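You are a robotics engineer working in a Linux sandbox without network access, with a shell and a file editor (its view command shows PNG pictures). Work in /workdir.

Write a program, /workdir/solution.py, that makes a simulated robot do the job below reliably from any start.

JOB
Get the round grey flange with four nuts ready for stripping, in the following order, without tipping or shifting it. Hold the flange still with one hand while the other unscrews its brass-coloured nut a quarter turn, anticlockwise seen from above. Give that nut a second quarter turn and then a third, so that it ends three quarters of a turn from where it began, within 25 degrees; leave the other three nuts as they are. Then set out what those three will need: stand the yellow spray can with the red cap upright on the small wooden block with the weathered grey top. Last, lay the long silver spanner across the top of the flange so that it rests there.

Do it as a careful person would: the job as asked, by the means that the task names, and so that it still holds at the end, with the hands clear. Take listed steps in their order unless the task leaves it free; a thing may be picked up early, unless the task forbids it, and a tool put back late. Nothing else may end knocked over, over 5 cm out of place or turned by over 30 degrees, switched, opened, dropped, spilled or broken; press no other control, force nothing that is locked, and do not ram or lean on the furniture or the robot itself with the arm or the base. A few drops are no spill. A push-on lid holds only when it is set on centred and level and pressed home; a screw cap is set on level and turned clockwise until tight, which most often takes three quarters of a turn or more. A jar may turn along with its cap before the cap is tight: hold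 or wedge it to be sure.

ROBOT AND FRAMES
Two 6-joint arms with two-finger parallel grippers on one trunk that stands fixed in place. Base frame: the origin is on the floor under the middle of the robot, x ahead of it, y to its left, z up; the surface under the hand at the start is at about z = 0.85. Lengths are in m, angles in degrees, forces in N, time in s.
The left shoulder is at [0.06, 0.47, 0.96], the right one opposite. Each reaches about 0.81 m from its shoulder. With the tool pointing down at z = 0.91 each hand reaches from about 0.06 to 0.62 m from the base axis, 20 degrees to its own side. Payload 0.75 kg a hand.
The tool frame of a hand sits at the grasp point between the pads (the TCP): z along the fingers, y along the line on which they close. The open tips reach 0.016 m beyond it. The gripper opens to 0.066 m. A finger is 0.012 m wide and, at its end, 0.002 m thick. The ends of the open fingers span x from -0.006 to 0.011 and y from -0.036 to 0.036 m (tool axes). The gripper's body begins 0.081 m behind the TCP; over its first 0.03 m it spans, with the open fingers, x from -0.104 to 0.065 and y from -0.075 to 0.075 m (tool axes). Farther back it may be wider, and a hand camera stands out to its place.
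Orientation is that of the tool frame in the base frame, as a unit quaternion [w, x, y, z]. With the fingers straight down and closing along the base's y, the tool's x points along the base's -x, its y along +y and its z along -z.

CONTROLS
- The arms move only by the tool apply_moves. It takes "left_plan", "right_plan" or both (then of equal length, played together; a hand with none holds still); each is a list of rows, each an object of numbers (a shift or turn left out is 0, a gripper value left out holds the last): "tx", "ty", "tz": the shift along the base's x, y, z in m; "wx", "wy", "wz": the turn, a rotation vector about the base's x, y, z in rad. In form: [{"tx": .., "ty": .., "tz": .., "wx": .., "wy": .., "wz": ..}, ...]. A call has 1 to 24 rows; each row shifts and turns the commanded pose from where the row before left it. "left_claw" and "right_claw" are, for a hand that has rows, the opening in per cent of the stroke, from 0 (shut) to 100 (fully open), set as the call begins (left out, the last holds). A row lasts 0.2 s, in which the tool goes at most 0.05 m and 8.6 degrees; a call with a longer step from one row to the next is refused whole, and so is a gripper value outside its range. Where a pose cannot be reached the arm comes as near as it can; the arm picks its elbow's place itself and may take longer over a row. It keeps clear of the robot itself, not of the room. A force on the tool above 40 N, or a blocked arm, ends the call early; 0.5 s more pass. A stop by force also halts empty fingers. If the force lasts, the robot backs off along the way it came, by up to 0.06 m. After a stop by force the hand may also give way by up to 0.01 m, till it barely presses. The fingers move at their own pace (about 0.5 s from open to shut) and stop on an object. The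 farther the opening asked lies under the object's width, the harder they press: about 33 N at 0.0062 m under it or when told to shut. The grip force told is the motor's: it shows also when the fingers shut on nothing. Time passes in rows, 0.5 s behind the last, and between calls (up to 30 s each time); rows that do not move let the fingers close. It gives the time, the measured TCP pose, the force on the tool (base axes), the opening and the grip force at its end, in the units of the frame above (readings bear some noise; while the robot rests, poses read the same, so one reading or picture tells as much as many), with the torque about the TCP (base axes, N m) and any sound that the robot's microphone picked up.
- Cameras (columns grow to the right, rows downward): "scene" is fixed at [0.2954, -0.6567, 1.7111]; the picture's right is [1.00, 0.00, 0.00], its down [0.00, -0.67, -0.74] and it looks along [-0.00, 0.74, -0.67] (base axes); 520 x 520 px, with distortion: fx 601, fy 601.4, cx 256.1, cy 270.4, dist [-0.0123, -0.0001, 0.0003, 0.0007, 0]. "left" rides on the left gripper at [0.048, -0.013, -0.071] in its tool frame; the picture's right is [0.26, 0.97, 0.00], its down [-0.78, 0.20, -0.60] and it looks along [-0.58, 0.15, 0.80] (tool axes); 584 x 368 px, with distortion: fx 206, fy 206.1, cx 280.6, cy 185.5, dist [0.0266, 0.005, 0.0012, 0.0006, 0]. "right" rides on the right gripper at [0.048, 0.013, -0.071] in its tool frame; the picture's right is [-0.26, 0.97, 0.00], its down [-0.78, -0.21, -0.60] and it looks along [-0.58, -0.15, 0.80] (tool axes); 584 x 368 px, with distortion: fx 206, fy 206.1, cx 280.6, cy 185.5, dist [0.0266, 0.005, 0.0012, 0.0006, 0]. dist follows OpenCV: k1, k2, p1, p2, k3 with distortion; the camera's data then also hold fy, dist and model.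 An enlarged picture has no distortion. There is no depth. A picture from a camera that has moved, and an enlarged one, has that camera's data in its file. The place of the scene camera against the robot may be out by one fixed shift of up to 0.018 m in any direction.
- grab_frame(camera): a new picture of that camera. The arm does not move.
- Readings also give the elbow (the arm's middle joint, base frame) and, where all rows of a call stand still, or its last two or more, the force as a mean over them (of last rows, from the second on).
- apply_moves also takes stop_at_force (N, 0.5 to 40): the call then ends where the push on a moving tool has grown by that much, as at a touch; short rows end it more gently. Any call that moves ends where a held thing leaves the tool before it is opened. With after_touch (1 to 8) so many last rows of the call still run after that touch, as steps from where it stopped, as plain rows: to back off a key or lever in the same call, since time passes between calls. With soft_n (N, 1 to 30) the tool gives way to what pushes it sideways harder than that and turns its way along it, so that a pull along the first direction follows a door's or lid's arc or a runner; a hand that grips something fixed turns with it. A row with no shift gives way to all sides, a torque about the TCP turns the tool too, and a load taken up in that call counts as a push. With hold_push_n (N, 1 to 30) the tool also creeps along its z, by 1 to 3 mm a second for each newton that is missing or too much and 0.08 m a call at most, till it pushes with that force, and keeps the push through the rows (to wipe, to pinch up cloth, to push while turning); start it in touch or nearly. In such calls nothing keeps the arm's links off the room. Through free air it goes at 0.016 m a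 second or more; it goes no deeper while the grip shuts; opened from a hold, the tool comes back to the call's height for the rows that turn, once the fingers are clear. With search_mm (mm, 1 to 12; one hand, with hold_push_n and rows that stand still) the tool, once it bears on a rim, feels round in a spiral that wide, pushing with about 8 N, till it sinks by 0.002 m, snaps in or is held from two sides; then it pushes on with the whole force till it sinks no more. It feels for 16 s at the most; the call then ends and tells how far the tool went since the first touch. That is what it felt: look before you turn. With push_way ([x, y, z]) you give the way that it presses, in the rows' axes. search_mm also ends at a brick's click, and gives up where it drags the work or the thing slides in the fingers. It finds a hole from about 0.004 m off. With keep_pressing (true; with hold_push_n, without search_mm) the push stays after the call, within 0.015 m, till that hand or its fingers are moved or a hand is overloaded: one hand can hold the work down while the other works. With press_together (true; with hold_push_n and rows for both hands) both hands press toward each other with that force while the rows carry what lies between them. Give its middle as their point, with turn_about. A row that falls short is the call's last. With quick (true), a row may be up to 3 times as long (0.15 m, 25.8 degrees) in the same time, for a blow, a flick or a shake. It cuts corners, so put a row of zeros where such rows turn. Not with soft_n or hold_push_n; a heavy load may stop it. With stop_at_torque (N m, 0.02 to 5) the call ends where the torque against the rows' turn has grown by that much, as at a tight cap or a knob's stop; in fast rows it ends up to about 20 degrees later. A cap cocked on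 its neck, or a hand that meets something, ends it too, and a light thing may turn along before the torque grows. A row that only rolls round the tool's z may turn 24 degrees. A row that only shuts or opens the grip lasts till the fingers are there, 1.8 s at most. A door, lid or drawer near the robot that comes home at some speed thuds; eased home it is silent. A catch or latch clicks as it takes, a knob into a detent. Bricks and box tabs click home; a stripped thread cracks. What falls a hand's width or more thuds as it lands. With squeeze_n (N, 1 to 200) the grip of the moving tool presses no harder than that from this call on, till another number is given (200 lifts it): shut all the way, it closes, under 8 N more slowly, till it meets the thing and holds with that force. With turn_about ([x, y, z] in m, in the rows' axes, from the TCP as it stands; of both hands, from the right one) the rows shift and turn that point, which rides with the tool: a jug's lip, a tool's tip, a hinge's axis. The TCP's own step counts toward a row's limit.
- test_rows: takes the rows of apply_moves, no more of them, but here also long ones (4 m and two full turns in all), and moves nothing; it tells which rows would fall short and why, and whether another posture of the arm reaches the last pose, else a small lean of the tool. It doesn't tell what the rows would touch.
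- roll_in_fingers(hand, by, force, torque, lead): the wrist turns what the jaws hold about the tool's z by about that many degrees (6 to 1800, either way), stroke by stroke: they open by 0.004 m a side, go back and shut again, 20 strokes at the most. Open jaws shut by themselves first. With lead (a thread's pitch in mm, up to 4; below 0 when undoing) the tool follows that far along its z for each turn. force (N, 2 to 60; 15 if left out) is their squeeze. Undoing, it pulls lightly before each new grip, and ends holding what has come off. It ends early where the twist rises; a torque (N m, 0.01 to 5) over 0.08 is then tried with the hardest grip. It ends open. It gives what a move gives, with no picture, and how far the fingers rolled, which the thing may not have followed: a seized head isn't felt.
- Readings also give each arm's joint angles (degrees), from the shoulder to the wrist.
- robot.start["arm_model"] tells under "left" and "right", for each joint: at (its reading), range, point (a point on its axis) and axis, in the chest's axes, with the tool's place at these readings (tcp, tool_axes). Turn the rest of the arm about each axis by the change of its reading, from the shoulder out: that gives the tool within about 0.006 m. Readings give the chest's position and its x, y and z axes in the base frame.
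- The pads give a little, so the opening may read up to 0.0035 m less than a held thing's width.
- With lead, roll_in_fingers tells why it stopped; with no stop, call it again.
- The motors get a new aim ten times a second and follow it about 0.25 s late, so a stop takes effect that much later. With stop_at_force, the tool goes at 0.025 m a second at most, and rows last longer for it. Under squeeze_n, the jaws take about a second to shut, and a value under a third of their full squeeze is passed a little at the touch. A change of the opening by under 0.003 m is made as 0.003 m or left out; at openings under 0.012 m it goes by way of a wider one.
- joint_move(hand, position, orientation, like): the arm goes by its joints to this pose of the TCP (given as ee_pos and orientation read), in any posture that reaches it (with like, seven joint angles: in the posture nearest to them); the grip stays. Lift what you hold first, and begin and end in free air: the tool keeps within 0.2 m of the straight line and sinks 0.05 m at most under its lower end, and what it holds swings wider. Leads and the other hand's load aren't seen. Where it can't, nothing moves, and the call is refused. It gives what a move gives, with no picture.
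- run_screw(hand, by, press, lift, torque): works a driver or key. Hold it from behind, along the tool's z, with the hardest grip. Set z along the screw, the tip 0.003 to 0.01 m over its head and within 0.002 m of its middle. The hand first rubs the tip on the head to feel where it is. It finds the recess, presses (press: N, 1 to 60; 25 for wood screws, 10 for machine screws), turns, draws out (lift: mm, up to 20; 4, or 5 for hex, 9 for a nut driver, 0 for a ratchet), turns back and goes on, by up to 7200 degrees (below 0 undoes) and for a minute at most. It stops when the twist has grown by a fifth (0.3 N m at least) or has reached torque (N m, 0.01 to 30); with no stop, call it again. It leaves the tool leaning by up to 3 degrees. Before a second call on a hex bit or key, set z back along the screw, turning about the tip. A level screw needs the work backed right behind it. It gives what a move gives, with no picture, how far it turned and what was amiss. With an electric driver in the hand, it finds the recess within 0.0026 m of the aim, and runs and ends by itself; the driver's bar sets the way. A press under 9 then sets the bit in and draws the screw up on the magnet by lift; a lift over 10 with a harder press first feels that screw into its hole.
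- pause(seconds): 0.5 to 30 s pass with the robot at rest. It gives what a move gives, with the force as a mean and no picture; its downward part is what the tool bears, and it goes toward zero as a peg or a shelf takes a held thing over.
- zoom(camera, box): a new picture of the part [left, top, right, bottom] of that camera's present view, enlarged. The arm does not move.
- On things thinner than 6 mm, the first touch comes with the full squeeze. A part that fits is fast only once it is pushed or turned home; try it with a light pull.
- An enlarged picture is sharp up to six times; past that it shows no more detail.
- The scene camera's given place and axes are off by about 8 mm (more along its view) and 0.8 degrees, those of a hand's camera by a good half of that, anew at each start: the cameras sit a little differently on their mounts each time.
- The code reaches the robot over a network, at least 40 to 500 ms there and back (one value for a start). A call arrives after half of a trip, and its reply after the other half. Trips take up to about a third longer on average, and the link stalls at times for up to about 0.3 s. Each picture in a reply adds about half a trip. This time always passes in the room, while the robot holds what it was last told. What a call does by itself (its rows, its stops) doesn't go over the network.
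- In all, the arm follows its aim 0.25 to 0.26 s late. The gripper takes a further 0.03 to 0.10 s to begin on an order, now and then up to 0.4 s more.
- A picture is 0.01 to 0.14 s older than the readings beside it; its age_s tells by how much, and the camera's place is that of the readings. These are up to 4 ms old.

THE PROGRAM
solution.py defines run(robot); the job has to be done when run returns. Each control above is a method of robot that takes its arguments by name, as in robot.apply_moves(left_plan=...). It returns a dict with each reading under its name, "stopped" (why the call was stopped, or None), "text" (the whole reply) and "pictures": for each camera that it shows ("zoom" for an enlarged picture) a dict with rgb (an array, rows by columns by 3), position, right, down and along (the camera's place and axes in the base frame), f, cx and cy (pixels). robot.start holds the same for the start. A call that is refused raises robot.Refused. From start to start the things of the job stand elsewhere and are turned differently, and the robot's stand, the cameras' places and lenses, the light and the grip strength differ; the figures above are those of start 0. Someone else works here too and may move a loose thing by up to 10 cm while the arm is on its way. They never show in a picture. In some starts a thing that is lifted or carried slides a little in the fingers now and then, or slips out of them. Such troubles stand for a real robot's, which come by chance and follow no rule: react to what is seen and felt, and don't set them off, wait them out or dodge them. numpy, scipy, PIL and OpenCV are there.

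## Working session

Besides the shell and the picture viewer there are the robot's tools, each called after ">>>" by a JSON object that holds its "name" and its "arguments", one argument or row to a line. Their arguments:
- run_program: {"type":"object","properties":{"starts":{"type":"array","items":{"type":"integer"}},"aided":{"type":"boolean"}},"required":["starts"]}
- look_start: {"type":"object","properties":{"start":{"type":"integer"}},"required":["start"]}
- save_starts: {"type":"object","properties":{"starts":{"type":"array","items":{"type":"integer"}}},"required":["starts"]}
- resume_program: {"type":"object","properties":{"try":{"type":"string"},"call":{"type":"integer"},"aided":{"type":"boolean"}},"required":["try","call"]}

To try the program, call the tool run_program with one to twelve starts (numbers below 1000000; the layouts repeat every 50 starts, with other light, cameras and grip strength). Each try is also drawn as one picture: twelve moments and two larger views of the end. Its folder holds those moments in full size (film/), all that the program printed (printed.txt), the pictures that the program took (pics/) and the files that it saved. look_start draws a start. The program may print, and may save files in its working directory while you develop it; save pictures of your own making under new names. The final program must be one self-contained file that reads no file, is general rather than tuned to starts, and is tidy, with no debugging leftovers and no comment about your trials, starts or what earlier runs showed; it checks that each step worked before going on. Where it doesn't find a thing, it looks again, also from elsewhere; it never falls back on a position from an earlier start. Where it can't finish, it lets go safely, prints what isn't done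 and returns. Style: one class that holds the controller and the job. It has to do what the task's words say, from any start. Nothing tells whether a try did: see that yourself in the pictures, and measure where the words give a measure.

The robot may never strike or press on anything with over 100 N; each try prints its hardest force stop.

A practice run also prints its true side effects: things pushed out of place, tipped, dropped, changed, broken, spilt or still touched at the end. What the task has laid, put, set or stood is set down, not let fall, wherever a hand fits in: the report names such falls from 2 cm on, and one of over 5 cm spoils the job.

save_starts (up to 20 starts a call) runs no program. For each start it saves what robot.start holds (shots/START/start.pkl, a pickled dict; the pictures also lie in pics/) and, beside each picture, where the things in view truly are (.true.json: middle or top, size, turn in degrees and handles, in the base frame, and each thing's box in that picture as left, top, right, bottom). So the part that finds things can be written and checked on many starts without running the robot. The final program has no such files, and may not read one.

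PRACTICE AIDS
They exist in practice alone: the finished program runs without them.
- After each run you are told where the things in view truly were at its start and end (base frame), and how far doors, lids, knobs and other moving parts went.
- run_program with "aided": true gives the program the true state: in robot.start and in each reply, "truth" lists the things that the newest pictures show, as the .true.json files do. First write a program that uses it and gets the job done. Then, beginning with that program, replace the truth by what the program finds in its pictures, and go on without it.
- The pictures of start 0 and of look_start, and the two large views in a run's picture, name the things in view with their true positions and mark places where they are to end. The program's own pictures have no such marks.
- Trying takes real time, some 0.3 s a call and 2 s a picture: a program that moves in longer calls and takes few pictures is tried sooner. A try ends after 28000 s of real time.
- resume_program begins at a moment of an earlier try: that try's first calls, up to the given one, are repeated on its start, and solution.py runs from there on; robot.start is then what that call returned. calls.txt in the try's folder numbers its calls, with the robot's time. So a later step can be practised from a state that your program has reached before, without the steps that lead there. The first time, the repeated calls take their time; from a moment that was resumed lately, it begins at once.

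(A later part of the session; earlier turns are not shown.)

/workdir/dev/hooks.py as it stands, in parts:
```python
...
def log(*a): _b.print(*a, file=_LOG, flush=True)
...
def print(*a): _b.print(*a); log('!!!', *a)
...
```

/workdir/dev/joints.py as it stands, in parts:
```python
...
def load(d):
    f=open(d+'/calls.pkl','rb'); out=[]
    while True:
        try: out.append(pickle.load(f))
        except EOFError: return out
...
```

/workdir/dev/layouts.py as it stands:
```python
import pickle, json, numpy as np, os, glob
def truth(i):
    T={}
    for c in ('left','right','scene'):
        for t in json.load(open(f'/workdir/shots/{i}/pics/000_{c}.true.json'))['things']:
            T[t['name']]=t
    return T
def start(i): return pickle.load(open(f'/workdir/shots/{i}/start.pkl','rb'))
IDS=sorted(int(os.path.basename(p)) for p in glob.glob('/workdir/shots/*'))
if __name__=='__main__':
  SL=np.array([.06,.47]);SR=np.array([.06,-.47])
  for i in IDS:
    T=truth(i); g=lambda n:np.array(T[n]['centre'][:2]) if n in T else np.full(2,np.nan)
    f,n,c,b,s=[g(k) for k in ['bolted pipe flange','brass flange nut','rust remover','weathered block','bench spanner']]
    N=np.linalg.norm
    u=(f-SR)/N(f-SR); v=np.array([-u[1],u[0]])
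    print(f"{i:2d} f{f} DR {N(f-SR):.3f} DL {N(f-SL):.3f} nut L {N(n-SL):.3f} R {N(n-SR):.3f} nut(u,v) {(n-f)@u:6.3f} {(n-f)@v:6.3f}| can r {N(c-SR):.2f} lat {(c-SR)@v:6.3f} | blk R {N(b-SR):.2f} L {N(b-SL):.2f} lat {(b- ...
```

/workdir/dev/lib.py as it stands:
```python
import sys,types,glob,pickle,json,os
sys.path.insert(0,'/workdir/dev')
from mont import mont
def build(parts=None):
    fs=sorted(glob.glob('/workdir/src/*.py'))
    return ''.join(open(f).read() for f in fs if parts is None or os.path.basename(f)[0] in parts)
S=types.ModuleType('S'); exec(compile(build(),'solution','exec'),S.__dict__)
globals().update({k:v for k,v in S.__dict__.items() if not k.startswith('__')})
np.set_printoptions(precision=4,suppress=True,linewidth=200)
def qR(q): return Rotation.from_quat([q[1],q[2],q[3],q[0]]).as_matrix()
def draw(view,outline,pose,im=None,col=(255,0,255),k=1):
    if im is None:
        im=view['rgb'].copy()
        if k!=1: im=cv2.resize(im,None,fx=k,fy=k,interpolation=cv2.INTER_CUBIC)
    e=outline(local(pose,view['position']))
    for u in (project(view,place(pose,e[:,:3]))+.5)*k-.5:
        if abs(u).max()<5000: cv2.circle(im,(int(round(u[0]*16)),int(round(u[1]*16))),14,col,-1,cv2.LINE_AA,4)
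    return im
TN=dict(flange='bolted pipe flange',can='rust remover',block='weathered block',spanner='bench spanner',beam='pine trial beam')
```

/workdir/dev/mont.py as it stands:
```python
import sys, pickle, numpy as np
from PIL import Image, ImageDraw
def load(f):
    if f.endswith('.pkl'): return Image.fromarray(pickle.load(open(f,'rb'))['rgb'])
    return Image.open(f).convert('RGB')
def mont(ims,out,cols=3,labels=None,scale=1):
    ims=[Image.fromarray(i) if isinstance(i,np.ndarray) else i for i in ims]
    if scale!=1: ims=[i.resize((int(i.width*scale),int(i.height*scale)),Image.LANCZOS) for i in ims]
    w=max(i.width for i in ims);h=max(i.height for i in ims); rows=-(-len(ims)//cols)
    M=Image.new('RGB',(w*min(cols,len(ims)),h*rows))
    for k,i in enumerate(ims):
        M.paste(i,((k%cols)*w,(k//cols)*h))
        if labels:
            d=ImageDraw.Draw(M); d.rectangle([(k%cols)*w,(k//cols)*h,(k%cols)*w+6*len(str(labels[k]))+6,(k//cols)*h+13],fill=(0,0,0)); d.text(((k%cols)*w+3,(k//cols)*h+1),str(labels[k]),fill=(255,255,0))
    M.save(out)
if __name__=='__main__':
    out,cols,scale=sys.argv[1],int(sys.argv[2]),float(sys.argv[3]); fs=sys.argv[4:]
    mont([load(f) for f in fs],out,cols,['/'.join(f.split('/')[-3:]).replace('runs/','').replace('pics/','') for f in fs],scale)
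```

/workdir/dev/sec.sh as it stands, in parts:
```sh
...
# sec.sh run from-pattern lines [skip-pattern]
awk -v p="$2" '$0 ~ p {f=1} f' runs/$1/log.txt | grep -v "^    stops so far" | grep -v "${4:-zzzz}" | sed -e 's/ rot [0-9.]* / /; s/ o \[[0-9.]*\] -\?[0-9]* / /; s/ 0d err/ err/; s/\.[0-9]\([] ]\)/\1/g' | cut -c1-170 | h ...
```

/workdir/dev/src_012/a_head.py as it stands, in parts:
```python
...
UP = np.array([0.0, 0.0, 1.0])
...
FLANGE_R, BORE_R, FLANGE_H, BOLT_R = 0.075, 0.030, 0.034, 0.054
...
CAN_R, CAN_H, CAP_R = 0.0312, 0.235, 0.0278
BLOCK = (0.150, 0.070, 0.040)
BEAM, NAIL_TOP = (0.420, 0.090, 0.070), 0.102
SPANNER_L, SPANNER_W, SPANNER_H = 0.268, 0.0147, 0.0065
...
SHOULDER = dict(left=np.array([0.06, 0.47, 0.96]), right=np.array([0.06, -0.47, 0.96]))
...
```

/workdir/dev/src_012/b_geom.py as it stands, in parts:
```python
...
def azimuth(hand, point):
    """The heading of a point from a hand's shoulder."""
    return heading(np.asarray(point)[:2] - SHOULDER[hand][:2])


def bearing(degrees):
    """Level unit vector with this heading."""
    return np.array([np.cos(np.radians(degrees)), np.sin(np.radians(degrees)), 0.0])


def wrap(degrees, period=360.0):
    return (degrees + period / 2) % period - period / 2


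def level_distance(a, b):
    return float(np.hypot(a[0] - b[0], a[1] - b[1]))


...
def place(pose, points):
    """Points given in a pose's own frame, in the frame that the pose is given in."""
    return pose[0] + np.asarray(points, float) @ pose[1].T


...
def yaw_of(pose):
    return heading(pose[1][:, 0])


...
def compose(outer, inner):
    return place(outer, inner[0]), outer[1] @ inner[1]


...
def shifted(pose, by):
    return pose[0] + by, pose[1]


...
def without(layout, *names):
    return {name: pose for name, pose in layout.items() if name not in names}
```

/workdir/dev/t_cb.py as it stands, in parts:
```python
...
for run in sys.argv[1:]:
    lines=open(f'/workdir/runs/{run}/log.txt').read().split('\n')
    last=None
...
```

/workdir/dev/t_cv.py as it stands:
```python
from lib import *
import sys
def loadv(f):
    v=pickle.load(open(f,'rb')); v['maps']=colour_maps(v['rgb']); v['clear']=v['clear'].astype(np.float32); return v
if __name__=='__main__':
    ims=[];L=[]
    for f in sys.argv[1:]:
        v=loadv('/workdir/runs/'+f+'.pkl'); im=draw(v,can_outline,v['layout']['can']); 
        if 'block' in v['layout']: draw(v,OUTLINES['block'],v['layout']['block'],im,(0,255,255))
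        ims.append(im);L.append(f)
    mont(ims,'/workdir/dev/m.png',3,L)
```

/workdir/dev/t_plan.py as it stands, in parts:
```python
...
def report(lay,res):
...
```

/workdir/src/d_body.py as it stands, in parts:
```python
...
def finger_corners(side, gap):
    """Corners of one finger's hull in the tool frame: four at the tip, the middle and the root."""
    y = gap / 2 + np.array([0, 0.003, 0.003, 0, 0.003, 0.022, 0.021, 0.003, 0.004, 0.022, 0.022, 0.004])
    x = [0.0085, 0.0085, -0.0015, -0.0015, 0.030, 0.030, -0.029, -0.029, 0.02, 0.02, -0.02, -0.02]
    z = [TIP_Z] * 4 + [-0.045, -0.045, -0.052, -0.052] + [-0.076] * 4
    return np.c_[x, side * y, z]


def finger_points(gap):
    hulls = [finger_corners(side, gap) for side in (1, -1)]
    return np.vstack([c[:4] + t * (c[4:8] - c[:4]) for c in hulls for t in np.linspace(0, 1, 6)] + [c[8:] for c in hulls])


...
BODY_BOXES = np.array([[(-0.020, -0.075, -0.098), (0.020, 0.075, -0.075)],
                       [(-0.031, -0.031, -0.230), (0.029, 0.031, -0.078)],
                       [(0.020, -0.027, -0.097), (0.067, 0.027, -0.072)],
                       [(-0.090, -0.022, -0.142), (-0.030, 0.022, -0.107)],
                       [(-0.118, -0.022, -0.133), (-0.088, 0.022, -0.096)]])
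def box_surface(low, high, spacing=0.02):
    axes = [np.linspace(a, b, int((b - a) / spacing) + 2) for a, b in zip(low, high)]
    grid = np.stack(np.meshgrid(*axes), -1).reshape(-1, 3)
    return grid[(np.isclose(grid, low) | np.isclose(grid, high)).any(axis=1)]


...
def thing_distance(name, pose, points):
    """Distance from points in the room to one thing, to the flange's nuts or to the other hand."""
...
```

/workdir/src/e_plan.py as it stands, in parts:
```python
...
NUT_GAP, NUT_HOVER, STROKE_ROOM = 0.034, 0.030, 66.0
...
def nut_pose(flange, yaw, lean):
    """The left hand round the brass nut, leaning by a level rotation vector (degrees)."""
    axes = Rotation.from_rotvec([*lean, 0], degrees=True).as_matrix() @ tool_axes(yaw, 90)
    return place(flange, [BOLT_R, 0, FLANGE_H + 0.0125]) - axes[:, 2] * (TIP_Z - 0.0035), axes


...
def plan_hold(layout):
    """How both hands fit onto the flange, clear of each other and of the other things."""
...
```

```bash
cd /workdir && python3 - <<'E'
import sys; sys.path.insert(0,'dev')
from lib import *
LAY=pickle.load(open('/workdir/dev/lay.pkl','rb'))
for i in sorted(LAY,key=lambda i:-level_distance(LAY[i]['flange'][0],SHOULDER['right'])):
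    L=LAY[i]; f=L['flange']
    print(i,'dR %.0f dL %.0f'%(level_distance(f[0],SHOULDER['right'])*1000,level_distance(f[0],SHOULDER['left'])*1000),'fl',(f[0][:2]*1000).round(),'brass-az %.0f'%wrap(yaw_of(f)-azimuth('right',f[0])),'blk',(L['block'][0][:2]*1000).round(),'dR %.0f dL %.0f'%(level_distance(L['block'][0],SHOULDER['right'])*1000,level_distance(L['block'][0],SHOULDER['left'])*1000),'can',(L['can'][0][:2]*1000).round(),'dL %.0f'%(level_distance(L['can'][0],SHOULDER['left'])*1000),'sp',(L['spanner'][0][:2]*1000).round(),'%.0f'%yaw_of(L['spanner']))
E
```

```text
11 dR 863 dL 529 fl [540. 247.] brass-az 4 blk [333.  26.] dR 566 dL 521 can [ 388. -214.] dL 759 sp [363. 356.] 100
23 dR 859 dL 553 fl [558. 230.] brass-az 78 blk [367.  56.] dR 609 dL 515 can [ 295. -249.] dL 756 sp [426. 444.] 88
26 dR 829 dL 570 fl [558. 193.] brass-az -102 blk [383.  62.] dR 622 dL 520 can [ 351. -235.] dL 763 sp [332. 330.] 139
19 dR 812 dL 525 fl [513. 204.] brass-az -7 blk [ 304. -180.] dR 379 dL 694 can [ 442. -244.] dL 810 sp [315. 252.] -79
0 dR 811 dL 593 fl [567. 163.] brass-az -34 blk [377.  -7.] dR 561 dL 573 can [ 290. -157.] dL 668 sp [397. 290.] -76
14 dR 808 dL 620 fl [587. 143.] brass-az 162 blk [280. -20.] dR 501 dL 537 can [ 287. -217.] dL 724 sp [261. 233.] -101
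1 dR 808 dL 552 fl [533. 185.] brass-az -6 blk [294. -62.] dR 470 dL 581 can [ 421. -227.] dL 785 sp [360. 460.] 115
34 dR 804 dL 498 fl [486. 212.] brass-az -1 blk [343. -97.] dR 468 dL 634 can [ 361. -322.] dL 847 sp [329. 188.] -84
10 dR 799 dL 577 fl [548. 163.] brass-az -154 blk [381. -12.] dR 559 dL 579 can [ 434. -266.] dL 826 sp [269. 367.] -104
5 dR 795 dL 537 fl [514. 183.] brass-az -75 blk [279. -46.] dR 477 dL 561 can [ 338. -275.] dL 795 sp [326. 509.] 125
8 dR 792 dL 521 fl [499. 189.] brass-az -40 blk [353. -47.] dR 515 dL 594 can [ 341. -235.] dL 759 sp [348. 452.] -106
29 dR 790 dL 599 fl [560. 141.] brass-az -153 blk [ 299. -132.] dR 414 dL 648 can [ 364. -336.] dL 861 sp [321. 298.] -99
21 dR 786 dL 536 fl [508. 176.] brass-az 13 blk [ 320. -162.] dR 403 dL 683 can [ 423. -304.] dL 855 sp [346. 422.] 148
20 dR 783 dL 529 fl [501. 177.] brass-az -100 blk [418. -66.] dR 540 dL 645 can [ 392. -266.] dL 807 sp [384. 341.] 90
32 dR 783 dL 620 fl [573. 121.] brass-az -14 blk [295.   0.] dR 525 dL 525 can [ 335. -263.] dL 783 sp [370. 316.] -60
13 dR 779 dL 574 fl [535. 148.] brass-az 49 blk [297. -27.] dR 502 dL 551 can [ 377. -356.] dL 885 sp [256. 319.] 110
6 dR 779 dL 588 fl [546. 139.] brass-az 162 blk [372.  61.] dR 616 dL 514 can [ 376. -209.] dL 749 sp [238. 301.] -80
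12 dR 770 dL 503 fl [472. 181.] brass-az 5 blk [306.  41.] dR 567 dL 495 can [ 311. -179.] dL 696 sp [348. 423.] -37
28 dR 770 dL 581 fl [535. 136.] brass-az 29 blk [350. -12.] dR 542 dL 563 can [ 387. -365.] dL 897 sp [359. 410.] -34
16 dR 769 dL 616 fl [562. 113.] brass-az 74 blk [ 332. -227.] dR 365 dL 748 can [ 463. -224.] dL 803 sp [315. 237.] -98
7 dR 768 dL 605 fl [553. 119.] brass-az 175 blk [396. -90.] dR 507 dL 653 can [ 420. -241.] dL 797 sp [318. 364.] -7
30 dR 765 dL 629 fl [569. 101.] brass-az 57 blk [301. -48.] dR 486 dL 571 can [ 418. -313.] dL 861 sp [371. 393.] -62
3 dR 762 dL 492 fl [458. 180.] brass-az -96 blk [395. -28.] dR 555 dL 600 can [ 332. -282.] dL 800 sp [318. 445.] 162
4 dR 753 dL 548 fl [499. 142.] brass-az -167 blk [266. -90.] dR 432 dL 597 can [ 430. -318.] dL 871 sp [324. 424.] 115
2 dR 753 dL 537 fl [490. 148.] brass-az -40 blk [262. -39.] dR 476 dL 548 can [ 335. -303.] dL 820 sp [304. 401.] 50
25 dR 751 dL 546 fl [496. 142.] brass-az -84 blk [258. -67.] dR 449 dL 572 can [ 439. -124.] dL 705 sp [315. 176.] -84
17 dR 747 dL 624 fl [555.  90.] brass-az -160 blk [359. -37.] dR 526 dL 589 can [ 364. -317.] dL 844 sp [282. 191.] 101
22 dR 736 dL 519 fl [465. 145.] brass-az 166 blk [ 403. -153.] dR 467 dL 711 can [ 298. -230.] dL 739 sp [258. 245.] -98
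18 dR 735 dL 399 fl [356. 203.] brass-az 114 blk [383.   4.] dR 574 dL 567 can [ 371. -238.] dL 773 sp [355. 493.] 99
27 dR 722 dL 528 fl [463. 129.] brass-az -105 blk [265. -29.] dR 486 dL 539 can [ 365. -137.] dL 679 sp [347. 417.] -105
15 dR 717 dL 682 fl [578.  26.] brass-az 113 blk [ 324. -126.] dR 434 dL 652 can [ 391. -366.] dL 899 sp [392. 238.] 99
33 dR 705 dL 493 fl [422. 135.] brass-az 155 blk [405. -96.] dR 509 dL 663 can [ 326. -263.] dL 780 sp [276. 300.] -90
24 dR 702 dL 475 fl [404. 142.] brass-az 11 blk [271. -69.] dR 453 dL 579 can [ 370. -336.] dL 864 sp [241. 299.] 91
31 dR 642 dL 445 fl [327. 114.] brass-az 31 blk [343. -58.] dR 500 dL 599 can [ 316. -227.] dL 743 sp [320. 427.] -72
9 dR 603 dL 542 fl [386.  37.] brass-az 87 blk [ 338. -121.] dR 446 dL 653 can [ 340. -248.] dL 771 sp [355. 275.] 139
```

```bash
cd /workdir && sed -n 30,72p runs/013_start11/log.txt | cut -c1-200; ls runs/013_start11/v*.pkl | head -20 | xargs -n1 basename | tr '\n' ' '
```

```text
  > face_brass () -> (([541.1 243.3 849.7] yaw 60.0 tilt 0.6), 2.807)
  v008_left
  > fit_nut () -> (([568.8 290.9 849.6] yaw 74.2 tilt 0.6), 1)
  > level (left, 59.99) -> ([540.5 245.2 850.0] yaw 60.0 tilt 0.0)
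     skew [0.4 0.5 0.2] rise [0.9]
  v009_left
#10 t28 L13 [311.4 377.7 1156.6] cmd [-172.4 107.9 141.0] 5d err [7.1 -3.4 -2.5] rot 1.1 F [4 -2 -3] gap 66.1 0N o [1156.6] 3 
#11 t33 R24 [458.8 -79.8 1089.5] cmd [156.6 481.6 -64.6] 66d err [-3.5 -1.8 -2.5] rot 0.9 F [-14 -15 -9] gap 66.1 0N o [1157.7] -1 
#12 t38 R20 [403.6 44.3 1013.8] cmd [-57.0 121.9 -72.0] 12d err [1.8 2.2 -3.7] rot 0.9 F [6 10 6] gap 66.1 0N o [1158.2] 0 
  v013_right
  > best_fit (flange, 4) -> ([540.6 263.7 856.0] yaw -0.0 tilt 3.2)
  > face_brass () -> (([540.6 263.7 856.0] yaw 62.0 tilt 3.2), 2.671)
  v014_right
  > fit_nut () -> (([566.7 314.4 858.1] yaw 80.1 tilt 3.2), 0.571)
  > level (right, 59.99) -> ([541.7 257.2 850.0] yaw 60.0 tilt 0.0)
     skew [2.6 1.8 -2.7] rise [1.8]
  > plan_hold () -> (4.24, ([-76.6 40.3 65.0] yaw 106.5 tilt 104.0), 0.062, [-0.1696 -0.0297], -70.94)
== hold_flange
#15 t69 R1 right_claw=93.9 [401.9 45.4 1012.3] cmd [0.0 0.0 0.0] 0d err [-1.7 1.1 -1.5] rot 1.1 F [-11 -15 -7] gap 61.9 0N o [1160.5] 1 
#16 t74 R20 [467.6 202.5 978.1] cmd [63.0 159.7 -34.0] 58d err [2.7 -2.6 -0.2] rot 0.7 F [-18 -12 7] gap 61.9 0N o [1160.7] 1 
#17 t75 R3 [468.8 210.5 965.7] cmd [0.9 8.5 -12.4] 0d err [0.3 -0.5 0.0] rot 0.7 F [-20 -13 5] gap 61.9 0N o [1160.7] 0 
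  > settle (right, 0.004, 0.008, 4) -> True
  v018_right
  > fit (([537.9 247.0 855.8] yaw 60.0 tilt 1.4), 0.857, 0.9538) moved [-3.8 -10.2 5.8]
  > level (right) -> ([536.4 249.2 850.0] yaw 60.0 tilt 0.0)
     skew [3.9 1.3 -2.6] rise [-3.8]
#19 t77 R4 [461.5 203.1 916.7] cmd [-5.7 -7.5 -17.0] 1d err [-1.6 0.1 -32.0] rot 2.9 F [17 7 -16] gap 61.9 0N o [1160.8] 2 
#20 t78 R3 [461.4 203.6 920.2] cmd [1.6 -0.1 8.1] 0d err [-1.7 0.6 -4.6] rot 3.3 F [-1 0 -8] gap 61.9 0N o [1160.8] 1 
#21 t79 R3 [462.3 204.7 935.5] cmd [1.7 -0.6 14.2] 0d err [-0.8 1.7 1.1] rot 3.0 F [8 7 -10] gap 61.9 0N o [1160.8] 1 
#22 t80 R3 [463.2 203.8 941.8] cmd [0.8 -1.7 8.4] 0d err [0.1 0.8 -2.1] rot 3.1 F [2 2 -9] gap 61.9 0N o [1160.9] 0 
  > settle (right, 0.004, 0.008, 4) -> True
  v023_right
  > fit (([537.3 248.4 849.9] yaw 60.0 tilt 0.2), 0.7937, 0.8168) moved [1.0 -0.8 -0.1]
  > level (right) -> ([537.1 248.7 850.0] yaw 60.0 tilt 0.0)
     skew [4.1 1.2 -2.6] rise [-3.8]
#24 t82 R3 [464.4 203.1 939.7] cmd [0.7 -1.2 -9.6] 0d err [0.5 0.5 7.5] rot 2.7 F [21 13 -11] gap 61.9 0N o [1160.9] 0 
#25 t83 R3 [463.9 202.0 930.9] cmd [-0.5 -0.5 -8.2] 0d err [-0.0 -0.6 -0.6] rot 2.7 F [18 10 -12] gap 61.9 0N o [1161.0] 1 
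  > settle (right, 0.002, 0.007, 6) -> True
#26 t86 R10 hold_push_n=8 keep_pressing=True [463.0 199.6 912.4] cmd [0.0 0.0 0.0] 0d err [-0.9 -2.4 -18.5] rot 1.6 F [5 2 -10] gap 61.9 0N o [1161.0] 1 
#27 t88 R10 hold_push_n=8 keep_pressing=True [461.7 198.9 906.7] cmd [0.0 0.0 0.0] 0d err [-1.3 -0.7 -5.7] rot 0.6 F [-4 -3 8] gap 61.6 0N o [1160.8] 1 
#28 t91 R10 hold_push_n=8 keep_pressing=True [460.9 199.7 905.1] cmd [0.0 0.0 0.0] 0d err [-0.8 0.8 -1.6] rot 1.6 F [-6 -13 15] gap 60.8 0N o [1160.9] 1 
  = hold miss [-3.0 -2.9 -13.7] tip r [74.3 -13.1] slack [10.9]
!!! Trouble: the right hand missed the flange's top.
v000_left.pkl v000_right.pkl v001_scene.pkl v002_scene.pkl v005_scene.pkl v006_scene.pkl v007_left.pkl v008_left.pkl v009_left.pkl v013_right.pkl v014_right.pkl v018_right.pkl v023_right.pkl v034_scene.pkl v035_scene.pkl v037_scene.pkl v038_scene.pkl v039_left.pkl v040_left.pkl v041_left.pkl 
```

```bash
cd /workdir && cat > dev/t_inrun.py <<'E'
from t_plan import *
from t_cv import loadv
for run,i in (('013_start11',11),('013_start23',23)):
    L=open(f'/workdir/runs/{run}/log.txt').read().split('\n')
    k=[n for n,l in enumerate(L) if 'plan_hold' in l][0]
    v=[l.strip() for l in L[k:] if l.startswith('  v')][0]
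    lay=pickle.load(open(f'/workdir/runs/{run}/{v}.pkl','rb'))['layout']
    for n in lay: print(n,(lay[n][0]*1000).round(),round(yaw_of(lay[n])),'true',(LAY[i][n][0]*1000).round(),round(yaw_of(LAY[i][n])))
    print(report(lay,plan_hold(without(lay,'can'))))
    print(report(LAY[i],plan_hold(without(LAY[i],'can'))))
E
OMP_NUM_THREADS=1 python3 dev/t_inrun.py
```

```text
flange [542. 257. 850.] 60 true [540. 247. 850.] 60
can [ 381. -203.  850.] 0 true [ 388. -214.  850.] -104
block [332.  35. 850.] 174 true [333.  26. 850.] -6
spanner [364. 365. 850.] 99 true [363. 356. 850.] 100
beam [ 540. -132.  850.] 90 true [ 540. -140.  850.] 90
cost  4.24 gap 62 r 0.071 slant   3 pitch 14 roll  40 slack  -1 bench 16 beam  19 blk  22 can  69 nuts  6 hands  71 | yaw  -71 lean  0 slack 53
cost  1.10 gap 62 r 0.071 slant   3 pitch 14 roll  42 slack   7 bench 17 beam  23 blk  23 can  80 nuts  9 hands  72 | yaw   15 lean  0 slack 51
flange [551. 244. 850.] 135 true [558. 230. 850.] 133
can [ 295. -251.  850.] 0 true [ 295. -249.  850.] -116
block [365.  64. 850.] 45 true [367.  56. 850.] 43
spanner [414. 454. 850.] 89 true [426. 444. 850.] 88
beam [ 544. -127.  850.] 92 true [ 540. -140.  850.] 90
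cost  4.01 gap 62 r 0.071 slant   5 pitch 14 roll -109 slack   5 bench 12 beam   4 blk   4 can -20 nuts  8 hands  30 | yaw  -49 lean  3 slack 98
cost  2.90 gap 62 r 0.067 slant   3 pitch 15 roll -102 slack   8 bench 14 beam   4 blk   4 can -25 nuts  9 hands  29 | yaw  -15 lean  2 slack 86
```

```bash
cd /workdir && sed -n 168,212p runs/013_start23/log.txt | cut -c1-200; sed -n 120,143p runs/013_start11/log.txt | cut -c1-200
```

```text
  > fit_nut () -> (([517.1 282.9 851.6] yaw 139.1 tilt 0.9), 0.3225)
  > level (right, 135.1) -> ([556.9 241.3 850.0] yaw 135.1 tilt 0.0)
     skew [2.7 -1.7 3.7] rise [13.4]
  > plan_hold () -> (4.313, ([-6.1 79.3 69.1] yaw -160.0 tilt 104.0), 0.062, [-2.9997  0.7147], -69.09)
== hold_flange
#72 t249 R1 right_claw=93.9 [417.3 34.2 999.1] cmd [0.0 0.0 0.0] 0d err [0.0 -0.6 -4.4] rot 2.8 F [0 0 0] gap 62.0 0N o [1163.1] -0 
    stops so far: 1, the hardest at 40 N
#73 t254 R24 [502.8 179.2 970.8] cmd [86.7 144.6 -28.4] 120d err [-1.2 0.4 0.1] rot 0.6 F [-22 -30 -0] gap 62.0 0N o [1163.3] 1 
    stops so far: 1, the hardest at 40 N
#74 t256 R3 [504.8 180.3 956.5] cmd [2.5 1.5 -12.6] 0d err [-0.5 -0.4 -1.7] rot 0.6 F [-22 -25 3] gap 62.0 0N o [1163.3] 1 
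    stops so far: 1, the hardest at 40 N
  > settle (right, 0.004, 0.008, 4) -> True
  v075_right
  > fit (([553.1 242.3 849.3] yaw 135.1 tilt 0.8), 0.8649, 0.5692) moved [-3.8 1.0 -0.7]
  > level (right) -> ([554.8 242.5 850.0] yaw 135.1 tilt 0.0)
     skew [2.1 -2.2 3.7] rise [13.3]
#76 t257 R4 [506.2 180.6 939.6] cmd [-1.6 1.6 -19.5] 1d err [3.0 -1.3 2.6] rot 0.4 F [-10 -12 4] gap 62.0 0N o [1163.3] 1 
    stops so far: 1, the hardest at 40 N
#77 t259 R3 [504.6 182.2 936.5] cmd [-3.0 1.3 -8.5] 0d err [1.4 0.3 5.4] rot 0.8 F [6 5 6] gap 62.0 0N o [1163.4] 0 
    stops so far: 1, the hardest at 40 N
  > settle (right, 0.004, 0.008, 4) -> True
  v078_right
  > fit (([555.2 241.4 850.2] yaw 135.1 tilt 0.1), 0.9129, 0.6231) moved [0.4 -1.1 0.2]
  > level (right) -> ([555.3 241.3 850.0] yaw 135.1 tilt 0.0)
     skew [2.1 -2.2 3.7] rise [13.1]
#79 t260 R3 [503.9 181.7 933.6] cmd [-0.9 -1.4 -14.5] 0d err [0.2 0.9 11.6] rot 2.2 F [18 20 11] gap 62.0 0N o [1163.4] 0 
    stops so far: 1, the hardest at 40 N
#80 t262 R3 [504.2 181.7 936.2] cmd [-0.2 -0.9 -12.6] 0d err [0.5 0.9 15.2] rot 3.4 F [19 16 16] gap 62.0 0N o [1163.4] 1 
    stops so far: 1, the hardest at 40 N
#81 t263 R3 [504.4 181.3 938.7] cmd [-0.5 -0.9 -14.3] 0d err [0.7 0.5 16.8] rot 4.6 F [11 5 20] gap 62.0 0N o [1163.5] 0 
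    stops so far: 1, the hardest at 40 N
#82 t264 R3 [506.1 181.5 940.6] cmd [-0.7 -0.5 -15.9] 0d err [2.4 0.7 17.8] rot 5.9 F [-20 -15 28] gap 62.0 0N o [1163.5] 1 
    stops so far: 1, the hardest at 40 N
#83 t266 R4 [505.0 184.3 942.2] cmd [-2.4 -0.7 -17.1] 0d err [1.3 3.5 18.7] rot 8.0 F [13 16 -3] gap 62.0 0N o [1163.5] -1 stopped in row 4 (right hand): the force on the tool passed its limit at 40 N
    stops so far: 2, the hardest at 40 N | stopped in row 4 (right hand): the force on the tool passed its limit at 40 N (the readings are from after the stop); the commanded pose is now the measured 
#84 t267 R4 [504.5 177.7 915.2] cmd [-1.3 -3.5 -18.2] 8d err [0.8 -3.1 -8.8] rot 1.3 F [-12 -17 -3] gap 62.0 0N o [1163.6] -1 
    stops so far: 2, the hardest at 40 N
  > settle (right, 0.002, 0.007, 6) -> False
#85 t270 R10 hold_push_n=8 keep_pressing=True [500.9 173.0 898.6] cmd [0.0 0.0 0.0] 0d err [-3.6 -4.7 -16.6] rot 1.9 F [21 26 1] gap 62.0 0N o [1163.6] -1 
    stops so far: 2, the hardest at 40 N
#86 t273 R10 hold_push_n=8 keep_pressing=True [500.7 169.6 902.0] cmd [0.0 0.0 0.0] 0d err [-0.2 -3.4 3.4] rot 5.2 F [19 27 12] gap 62.0 0N o [1163.7] -1 
    stops so far: 2, the hardest at 40 N
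  = hold miss [-3.0 -11.2 -4.0] tip r [80.4 -4.4] slack [14.3]
#87 t274 L1 left_claw=51.5 [309.1 377.2 1163.6] cmd [0.0 0.0 0.0] 0d err [0.2 0.6 -0.1] rot 0.5 F [2 -0 3] gap 34.0 0N o [902.0] 12 
    stops so far: 2, the hardest at 40 N
== hold_flange
#47 t172 R1 right_claw=93.9 [401.3 46.3 1015.7] cmd [0.0 0.0 0.0] 0d err [-1.0 1.1 -5.2] rot 1.0 F [-3 -5 -1] gap 61.9 0N o [1161.3] -0 
#48 t177 R24 [481.7 193.9 983.6] cmd [79.3 148.9 -32.7] 116d err [1.1 -1.3 0.6] rot 1.5 F [-22 -25 0] gap 61.9 0N o [1161.5] 0 
#49 t179 R3 [485.2 201.5 970.7] cmd [3.2 8.1 -12.9] 0d err [0.3 -0.5 0.0] rot 1.6 F [-16 -20 2] gap 61.9 0N o [1161.5] 0 
  > settle (right, 0.004, 0.008, 4) -> True
  v050_right
  > fit (([536.6 254.8 857.8] yaw 59.8 tilt 1.1), 0.9115, 0.6279) moved [1.2 -8.1 7.8]
  > level (right) -> ([534.4 254.8 850.0] yaw 59.8 tilt 0.0)
     skew [3.7 2.3 -0.9] rise [-5.9]
#51 t180 R4 [480.4 195.9 924.7] cmd [-1.4 -7.6 -16.3] 1d err [-3.4 2.0 -29.7] rot 4.0 F [26 19 -9] gap 61.9 0N o [1161.6] 0 
#52 t182 R3 [483.1 193.0 925.4] cmd [3.4 -2.0 7.6] 0d err [-0.7 -0.9 -6.9] rot 4.3 F [5 6 -9] gap 61.9 0N o [1161.6] -0 
#53 t183 R3 [484.8 195.5 951.1] cmd [0.7 0.9 14.7] 0d err [1.0 1.6 11.0] rot 3.7 F [-7 -7 -6] gap 61.9 0N o [1161.6] 0 
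  > settle (right, 0.004, 0.008, 4) -> True
  v054_right
  > fit (([534.6 254.5 849.7] yaw 59.8 tilt 0.1), 0.8877, 0.7519) moved [0.2 -0.3 -0.3]
  > level (right) -> ([534.4 254.6 850.0] yaw 59.8 tilt 0.0)
     skew [3.8 2.3 -0.9] rise [-5.6]
#55 t184 R3 [483.1 193.3 931.0] cmd [-0.9 -1.8 -11.9] 0d err [-0.8 -0.4 -8.2] rot 4.4 F [26 20 -10] gap 61.9 0N o [1161.7] 1 
  > settle (right, 0.002, 0.007, 6) -> True
#56 t187 R10 hold_push_n=8 keep_pressing=True [482.6 190.6 922.9] cmd [0.0 0.0 0.0] 0d err [-0.5 -2.7 -8.1] rot 2.4 F [12 2 -8] gap 61.6 0N o [1161.7] -1 
#57 t188 R10 hold_push_n=8 keep_pressing=True [482.6 190.9 922.7] cmd [0.0 0.0 0.0] 0d err [0.0 0.3 -0.2] rot 1.9 F [3 -0 0] gap 61.9 0N o [1161.8] 0 
    right hand out of reach, approached as far as the arm can: row 3 (row 3: joint 6 at its end (1 is at the shoulder); short by 0.0 m and 0.0 degrees)
  = hold miss [-1.3 -2.8 -1.9] tip r [75.0 -2.3] slack [9.7]
#58 t189 L1 left_claw=51.5 [309.4 377.3 1161.7] cmd [0.0 0.0 0.0] 0d err [-0.1 -0.3 -0.1] rot 0.8 F [5 -0 6] gap 33.8 0N o [922.1] 0 
```

```bash
cd /workdir && cat > dev/topview.py <<'E'
from lib import *
LAY=pickle.load(open('/workdir/dev/lay.pkl','rb'))
def top(lay,poses=(),S=1400,x0=.25,y0=.36,W=600,H=700):
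    im=np.full((H,W,3),235,np.uint8)
    px=lambda p:np.c_[(np.atleast_2d(p)[:,0]-x0)*S,(y0-np.atleast_2d(p)[:,1])*S].astype(np.int32)
    def rect(pose,l,w,c): cv2.fillConvexPoly(im,px(place(pose,[(l/2,w/2,0),(-l/2,w/2,0),(-l/2,-w/2,0),(l/2,-w/2,0)])),c)
    rect(lay['beam'],*BEAM[:2],(230,200,150)); rect(lay['beam'],BEAM[0]-.04,.015,(200,170,120)); rect(lay['block'],*BLOCK[:2],(150,140,130)); rect(lay['spanner'],SPANNER_L,.015,(120,120,160))
    f=lay['flange']; c=lambda p,r,col:cv2.circle(im,tuple(map(int,px(p)[0])),int(r*S),col,-1)
    c(f[0],FLANGE_R,(130,140,150)); c(f[0],BORE_R,(235,235,235))
    for a in (0,90,180,270): c(place(f,BOLT_R*bearing(a)),.011,(220,170,0) if a==0 else (60,60,60))
    if 'can' in lay: c(lay['can'][0],CAN_R,(220,30,30))
    for P,gap,col in poses:
        for side in (1,-1): cv2.polylines(im,[cv2.convexHull(px(place(P,finger_corners(side,gap))))],True,col,1)
        for lo,hi in BODY_BOXES: cv2.polylines(im,[cv2.convexHull(px(place(P,list(product(*zip(lo,hi))))))],True,col,1)
    return im
if __name__=='__main__':
    ims=[]
    for i in map(int,sys.argv[1:]):
        lay=LAY[i]; h=plan_hold(without(lay,'can'))
        ims.append(top(lay,[(compose(lay['flange'],h.pose),h.gap,(0,0,255)),(nut_pose(lay['flange'],h.yaw+30,h.lean),NUT_GAP,(0,140,0))]))
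    mont(ims,'dev/m.png',3,sys.argv[1:],.8)
E
cat > dev/t_23.py <<'E'
from topview import *
from t_cv import loadv
v=loadv('/workdir/runs/013_start23/v078_right.pkl'); lay=v['layout']; P=v['tools']['right']
print(P[0], {k:(p[0]*1000).round() for k,p in lay.items()})
for dz in (0,-.003,-.01,-.02,-.03):
    Q=shifted(P,dz*UP)
    print(dz,[ (n,[round(thing_distance(n,lay[n],place(Q,box_surface(*b,.005))).min()*1000) for b in BODY_BOXES]+[round(thing_distance(n,lay[n],place(Q,finger_points(.062))).min()*1000)]) for n in ('beam','block','flange')])
im=top(lay,[(P,.062,(0,0,255))]); 
mont([im,v['rgb']],'dev/m.png',2,['a','b'],1)
E
python3 dev/t_23.py; ls runs/013_start23 runs/013_start23/film | head -60 | tr '\n' ' '; python3 - <<'E'
import json
T=json.load(open('/workdir/shots/23/pics/000_scene.true.json'))['things']
for t in T: print({k:v for k,v in t.items() if k!='box'})
E
```

```text
[0.5046 0.1822 0.9498] {'flange': array([555., 242., 850.]), 'can': array([ 381., -247.,  850.]), 'block': array([367.,  63., 850.]), 'spanner': array([417., 453., 850.]), 'beam': array([ 548., -129.,  850.])}
0 [('beam', [1, 31, 21, 72, 121, 13]), ('block', [12, 43, 72, 35, 31, 32]), ('flange', [92, 100, 100, 131, 134, 30])]
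-0.003 [('beam', [1, 28, 19, 71, 121, 12]), ('block', [11, 40, 70, 32, 29, 30]), ('flange', [92, 99, 98, 130, 133, 27])]
-0.01 [('beam', [1, 22, 15, 69, 121, 12]), ('block', [9, 33, 64, 25, 22, 26]), ('flange', [90, 96, 94, 127, 131, 20])]
-0.02 [('beam', [1, 13, 14, 68, 121, 12]), ('block', [6, 23, 56, 15, 13, 23]), ('flange', [88, 92, 89, 123, 129, 10])]
-0.03 [('beam', [1, 7, 8, 68, 121, 12]), ('block', [3, 14, 48, 5, 4, 23]), ('flange', [85, 89, 84, 121, 128, 0])]
runs/013_start23: calls.pkl calls.txt film film.png log.txt pics printed.txt solution.py v000_left.pkl v000_right.pkl v001_scene.pkl v002_scene.pkl v005_scene.pkl v006_scene.pkl v007_left.pkl v008_left.pkl v009_left.pkl v013_right.pkl v014_right.pkl v017_right.pkl v020_right.pkl v023_right.pkl v039_right.pkl v043_right.pkl v045_right.pkl v059_scene.pkl v060_scene.pkl v062_scene.pkl v063_scene.pkl v064_left.pkl v065_left.pkl v066_left.pkl v070_right.pkl v071_right.pkl v075_right.pkl v078_right.pkl v089_left.pkl v090_left.pkl v093_left.pkl v094_left.pkl v098_left.pkl v102_left.pkl v106_left.pkl v107_left.pkl v112_left.pkl v116_left.pkl v120_left.pkl v124_left.pkl v125_left.pkl v130_left.pkl v134_left.pkl v139_left.pkl v144_left.pkl v148_left.pkl v149_left.pkl v154_left.pkl v158_left.pkl v162_left.pkl v166_left.pkl {'name': 'bolted pipe flange', 'centre': [0.558, 0.23, 0.867], 'size': [0.15, 0.15, 0.034], 'yaw': -2.0, 'tilt': 0, 'foot_top_z': [0.85, 0.884]}
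{'name': 'brass flange nut', 'centre': [0.521, 0.269, 0.896], 'handles': [[0.521, 0.269, 0.896]], 'moves': 'turns', 'axis': [0.0, 0.0, 1.0], 'pivot': [0.521, 0.269, 0.895], 'now': 1080.0, 'shut_open': [0.0, 1440.0]}
{'name': 'rust remover', 'centre': [0.295, -0.249, 0.967], 'size': [0.06, 0.06, 0.235], 'yaw': -116.0, 'tilt': 0, 'foot_top_z': [0.85, 1.085]}
{'name': 'weathered block', 'centre': [0.367, 0.056, 0.87], 'size': [0.15, 0.07, 0.04], 'yaw': 43.0, 'tilt': 0, 'foot_top_z': [0.85, 0.89]}
{'name': 'bench spanner', 'centre': [0.426, 0.444, 0.853], 'size': [0.268, 0.039, 0.007], 'yaw': 88.0, 'tilt': 0, 'foot_top_z': [0.85, 0.857]}
{'name': 'impact wrench socket', 'centre': [0.568, -0.572, 1.087], 'moves': 'turns', 'axis': [-1.0, 0.03, 0.0], 'pivot': [0.59, -0.572, 1.087], 'now': 0.0, 'shut_open': [0.0, 360.0]}
{'name': 'trigger', 'centre': [0.641, -0.466, 1.029], 'handles': [[0.635, -0.466, 1.029]], 'moves': 'slides', 'axis': [1.0, 0.02, 0.0], 'now': -0.0, 'shut_open': [0.0, 0.008]}
{'name': 'first brass screw', 'centre': [0.54, -0.3, 0.931], 'moves': 'slides', 'axis': [0.0, 0.0, -1.0], 'now': 0.0, 'shut_open': [0.0, 0.029]}
{'name': 'zinc flange nut', 'centre': [0.519, 0.193, 0.891], 'handles': [[0.519, 0.193, 0.891]], 'moves': 'turns', 'axis': [0.0, 0.0, 1.0], 'pivot': [0.519, 0.193, 0.89], 'now': -0.0, 'shut_open': [0.0, 1440.0]}
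{'name': 'impact driver chuck', 'centre': [0.606, -0.682, 1.087], 'moves': 'turns', 'axis': [-1.0, 0.05, 0.0], 'pivot': [0.618, -0.682, 1.087], 'now': 0.0, 'shut_open': [0.0, 360.0]}
{'name': 'trigger', 'centre': [0.641, -0.574, 1.029], 'handles': [[0.635, -0.574, 1.029]], 'moves': 'slides', 'axis': [1.0, -0.03, 0.0], 'now': -0.0, 'shut_open': [0.0, 0.008]}
{'name': 'cordless riveter', 'centre': [0.65, -0.465, 1.012], 'size': [0.253, 0.072, 0.195], 'yaw': -179.0, 'tilt': 180, 'foot_top_z': [0.915, 1.109], 'handles': [[0.678, -0.465, 0.995]]}
{'name': 'impact wrench', 'centre': [0.666, -0.575, 1.019], 'size': [0.152, 0.074, 0.21], 'yaw': 178.0, 'tilt': 180, 'foot_top_z': [0.915, 1.124], 'handles': [[0.678, -0.575, 0.995]]}
{'name': 'bracket with rivet', 'centre': [0.53, 0.44, 0.885], 'size': [0.14, 0.08, 0.07], 'yaw': 90.0, 'tilt': 0, 'foot_top_z': [0.85, 0.92]}
{'name': 'rusty flange nut', 'centre': [0.597, 0.267, 0.891], 'handles': [[0.597, 0.267, 0.891]], 'moves': 'turns', 'axis': [0.0, 0.0, 1.0], 'pivot': [0.597, 0.267, 0.89], 'now': -0.0, 'shut_open': [0.0, 1440.0]}
{'name': 'second brass screw', 'centre': [0.54, -0.22, 0.931], 'moves': 'slides', 'axis': [0.0, 0.0, -1.0], 'now': 0.0, 'shut_open': [0.0, 0.029]}
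```

View /workdir/dev/m.png

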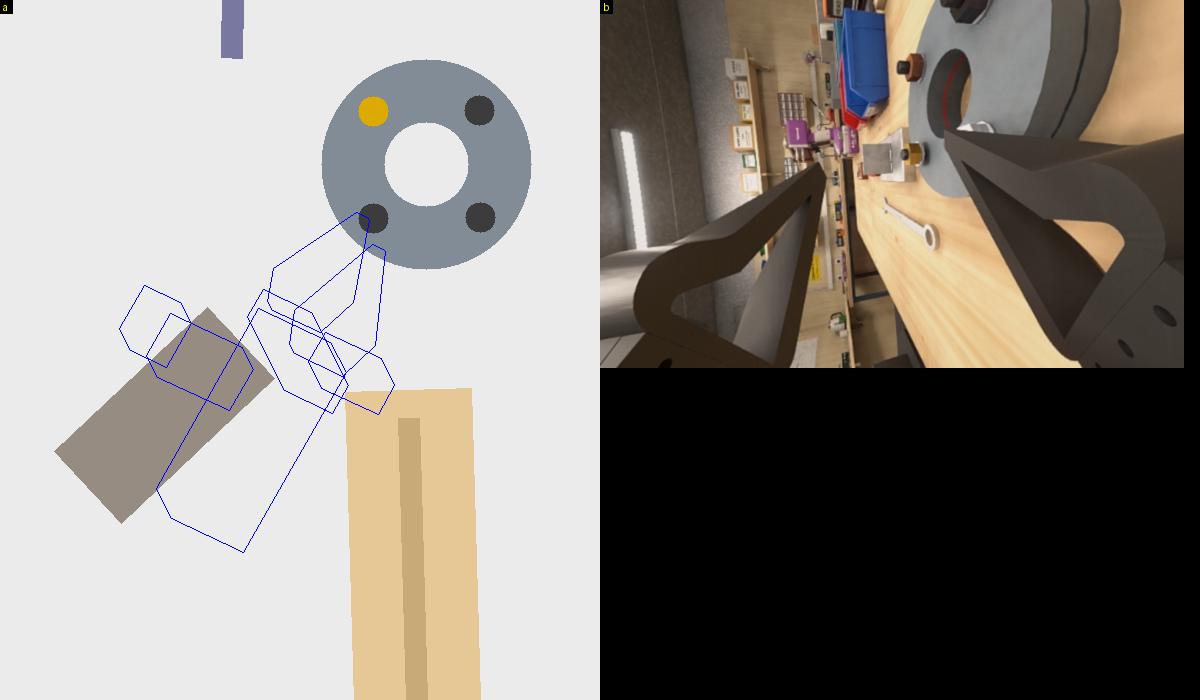

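```bash
cd /workdir && for r in 013_start11 013_start17; do echo $r; awk '/== pick_spanner/{f=1} f' runs/$r/log.txt | grep "^#\|!!!\|^    \|==" | grep -v "skew\|stops so far: [0-9]*, the hardest at [0-9]* N$" | sed -e 's/ rot [0-9.]* / /; s/ o \[[0-9.]*\] -\?[0-9]* / /; s/ 0d err/ err/; s/\.[0-9]\([] ]\)/\1/g' | cut -c1-190 | grep -B7 "slipped" ; done
```

```text
013_start11
#245 t452 L10 hold_push_n=2 [361 358 866] cmd [0 0 0] err [0 0 -0] F [1 -1 9] gap 39 0N 
#246 t453 L1 left_claw=0 [361 358 866] cmd [0 0 0] err [0 0 -0] F [1 0 7] gap 15 34N 
#247 t455 L6 [356 360 901] cmd [0 0 50] 1d err [-5 1 -15] F [-0 -1 -12] gap 15 33N 
#248 t456 L3 [362 358 915] cmd [5 -1 15] err [0 -0 -0] F [1 -1 -13] gap 15 33N 
#249 t458 L24 [368 356 982] cmd [176 -102 67] 96d err [-169 100 -0] F [5 -1 4] gap 0 25N stopped in row 5 (left hand): the held thing left the tool; the commanded pose is now the measured on
    stopped in row 5 (left hand): the held thing left the tool; the commanded pose is now the measured one
#250 t463 L23 [537 257 980] cmd [169 -100 0] 95d err [-0 1 -2] F [-23 10 -7] gap 0 26N 
!!! Trouble: the spanner slipped out.
--
#274 t513 L24 [542 255 986] cmd [183 -103 80] 95d err [4 -0 3] F [-24 10 -10] gap 15 33N 
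#275 t514 L2 [543 255 986] cmd [0 0 0] err [0 -0 -0] F [-23 12 -9] gap 15 32N 
#278 t516 L3 [545 250 970] cmd [1 -6 -20] 1d err [1 0 5] F [3 -2 5] gap 15 33N 
#279 t517 L2 [544 250 957] cmd [-1 -0 -10] err [0 0 -2] F [6 -2 5] gap 15 32N 
#282 t519 L4 [544 247 929] cmd [-0 -1 -31] err [-0 -1 3] F [1 -1 1] gap 0 26N stopped in row 4 (left hand): the held thing left the tool; the commanded pose is now the measured one
    stopped in row 4 (left hand): the held thing left the tool; the commanded pose is now the measured one
#283 t520 L3 [544 248 916] cmd [0 1 -12] 1d err [-0 -0 -0] F [14 -7 4] gap 0 26N 
!!! Trouble: the spanner slipped out.
013_start17
#193 t302 L10 hold_push_n=2 [279 194 873] cmd [0 0 0] err [-0 -0 -6] F [3 0 6] gap 39 0N 
#194 t304 L10 hold_push_n=2 [278 194 867] cmd [0 0 0] err [-0 -0 -6] F [-0 3 8] gap 39 0N 
#195 t307 L10 hold_push_n=2 [278 194 867] cmd [0 0 0] err [0 -0 0] F [-0 4 12] gap 39 0N 
#196 t308 L1 left_claw=0 [280 195 867] cmd [0 0 0] err [1 0 -0] F [0 4 7] gap 15 33N 
#197 t310 L6 [273 198 900] cmd [0 0 50] 1d err [-6 3 -16] F [0 -3 -12] gap 15 33N 
#198 t311 L3 [281 193 918] cmd [6 -3 16] err [1 -1 1] F [2 -2 2] gap 0 26N stopped in row 3 (left hand): the held thing left the tool; the commanded pose is now the measured one
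    stops so far: 1, the hardest at 40 N | stopped in row 3 (left hand): the held thing left the tool; the commanded pose is now the measured one
!!! Trouble: the spanner slipped out.
--
#256 t417 L2 [278 196 883] cmd [-2 -0 -7] err [-0 -0 0] F [2 1 7] gap 39 0N 
#257 t420 L10 hold_push_n=2 [278 196 876] cmd [0 0 0] err [-0 0 -7] F [1 0 6] gap 39 0N 
#258 t422 L10 hold_push_n=2 [278 196 867] cmd [0 0 0] err [-0 -0 -8] F [3 0 7] gap 39 0N 
#259 t425 L10 hold_push_n=2 [278 195 867] cmd [0 0 0] err [0 -0 -0] F [-0 3 10] gap 39 0N 
#260 t426 L1 left_claw=0 [280 196 867] cmd [0 0 0] err [1 1 -0] F [-3 5 6] gap 15 33N 
#261 t428 L6 [274 199 902] cmd [0 0 50] 2d err [-5 2 -14] F [-1 0 1] gap 0 23N stopped in row 6 (left hand): the held thing left the tool; the commanded pose is now the measured one
    stops so far: 1, the hardest at 40 N | stopped in row 6 (left hand): the held thing left the tool; the commanded pose is now the measured one
!!! Trouble: the spanner slipped out.
```

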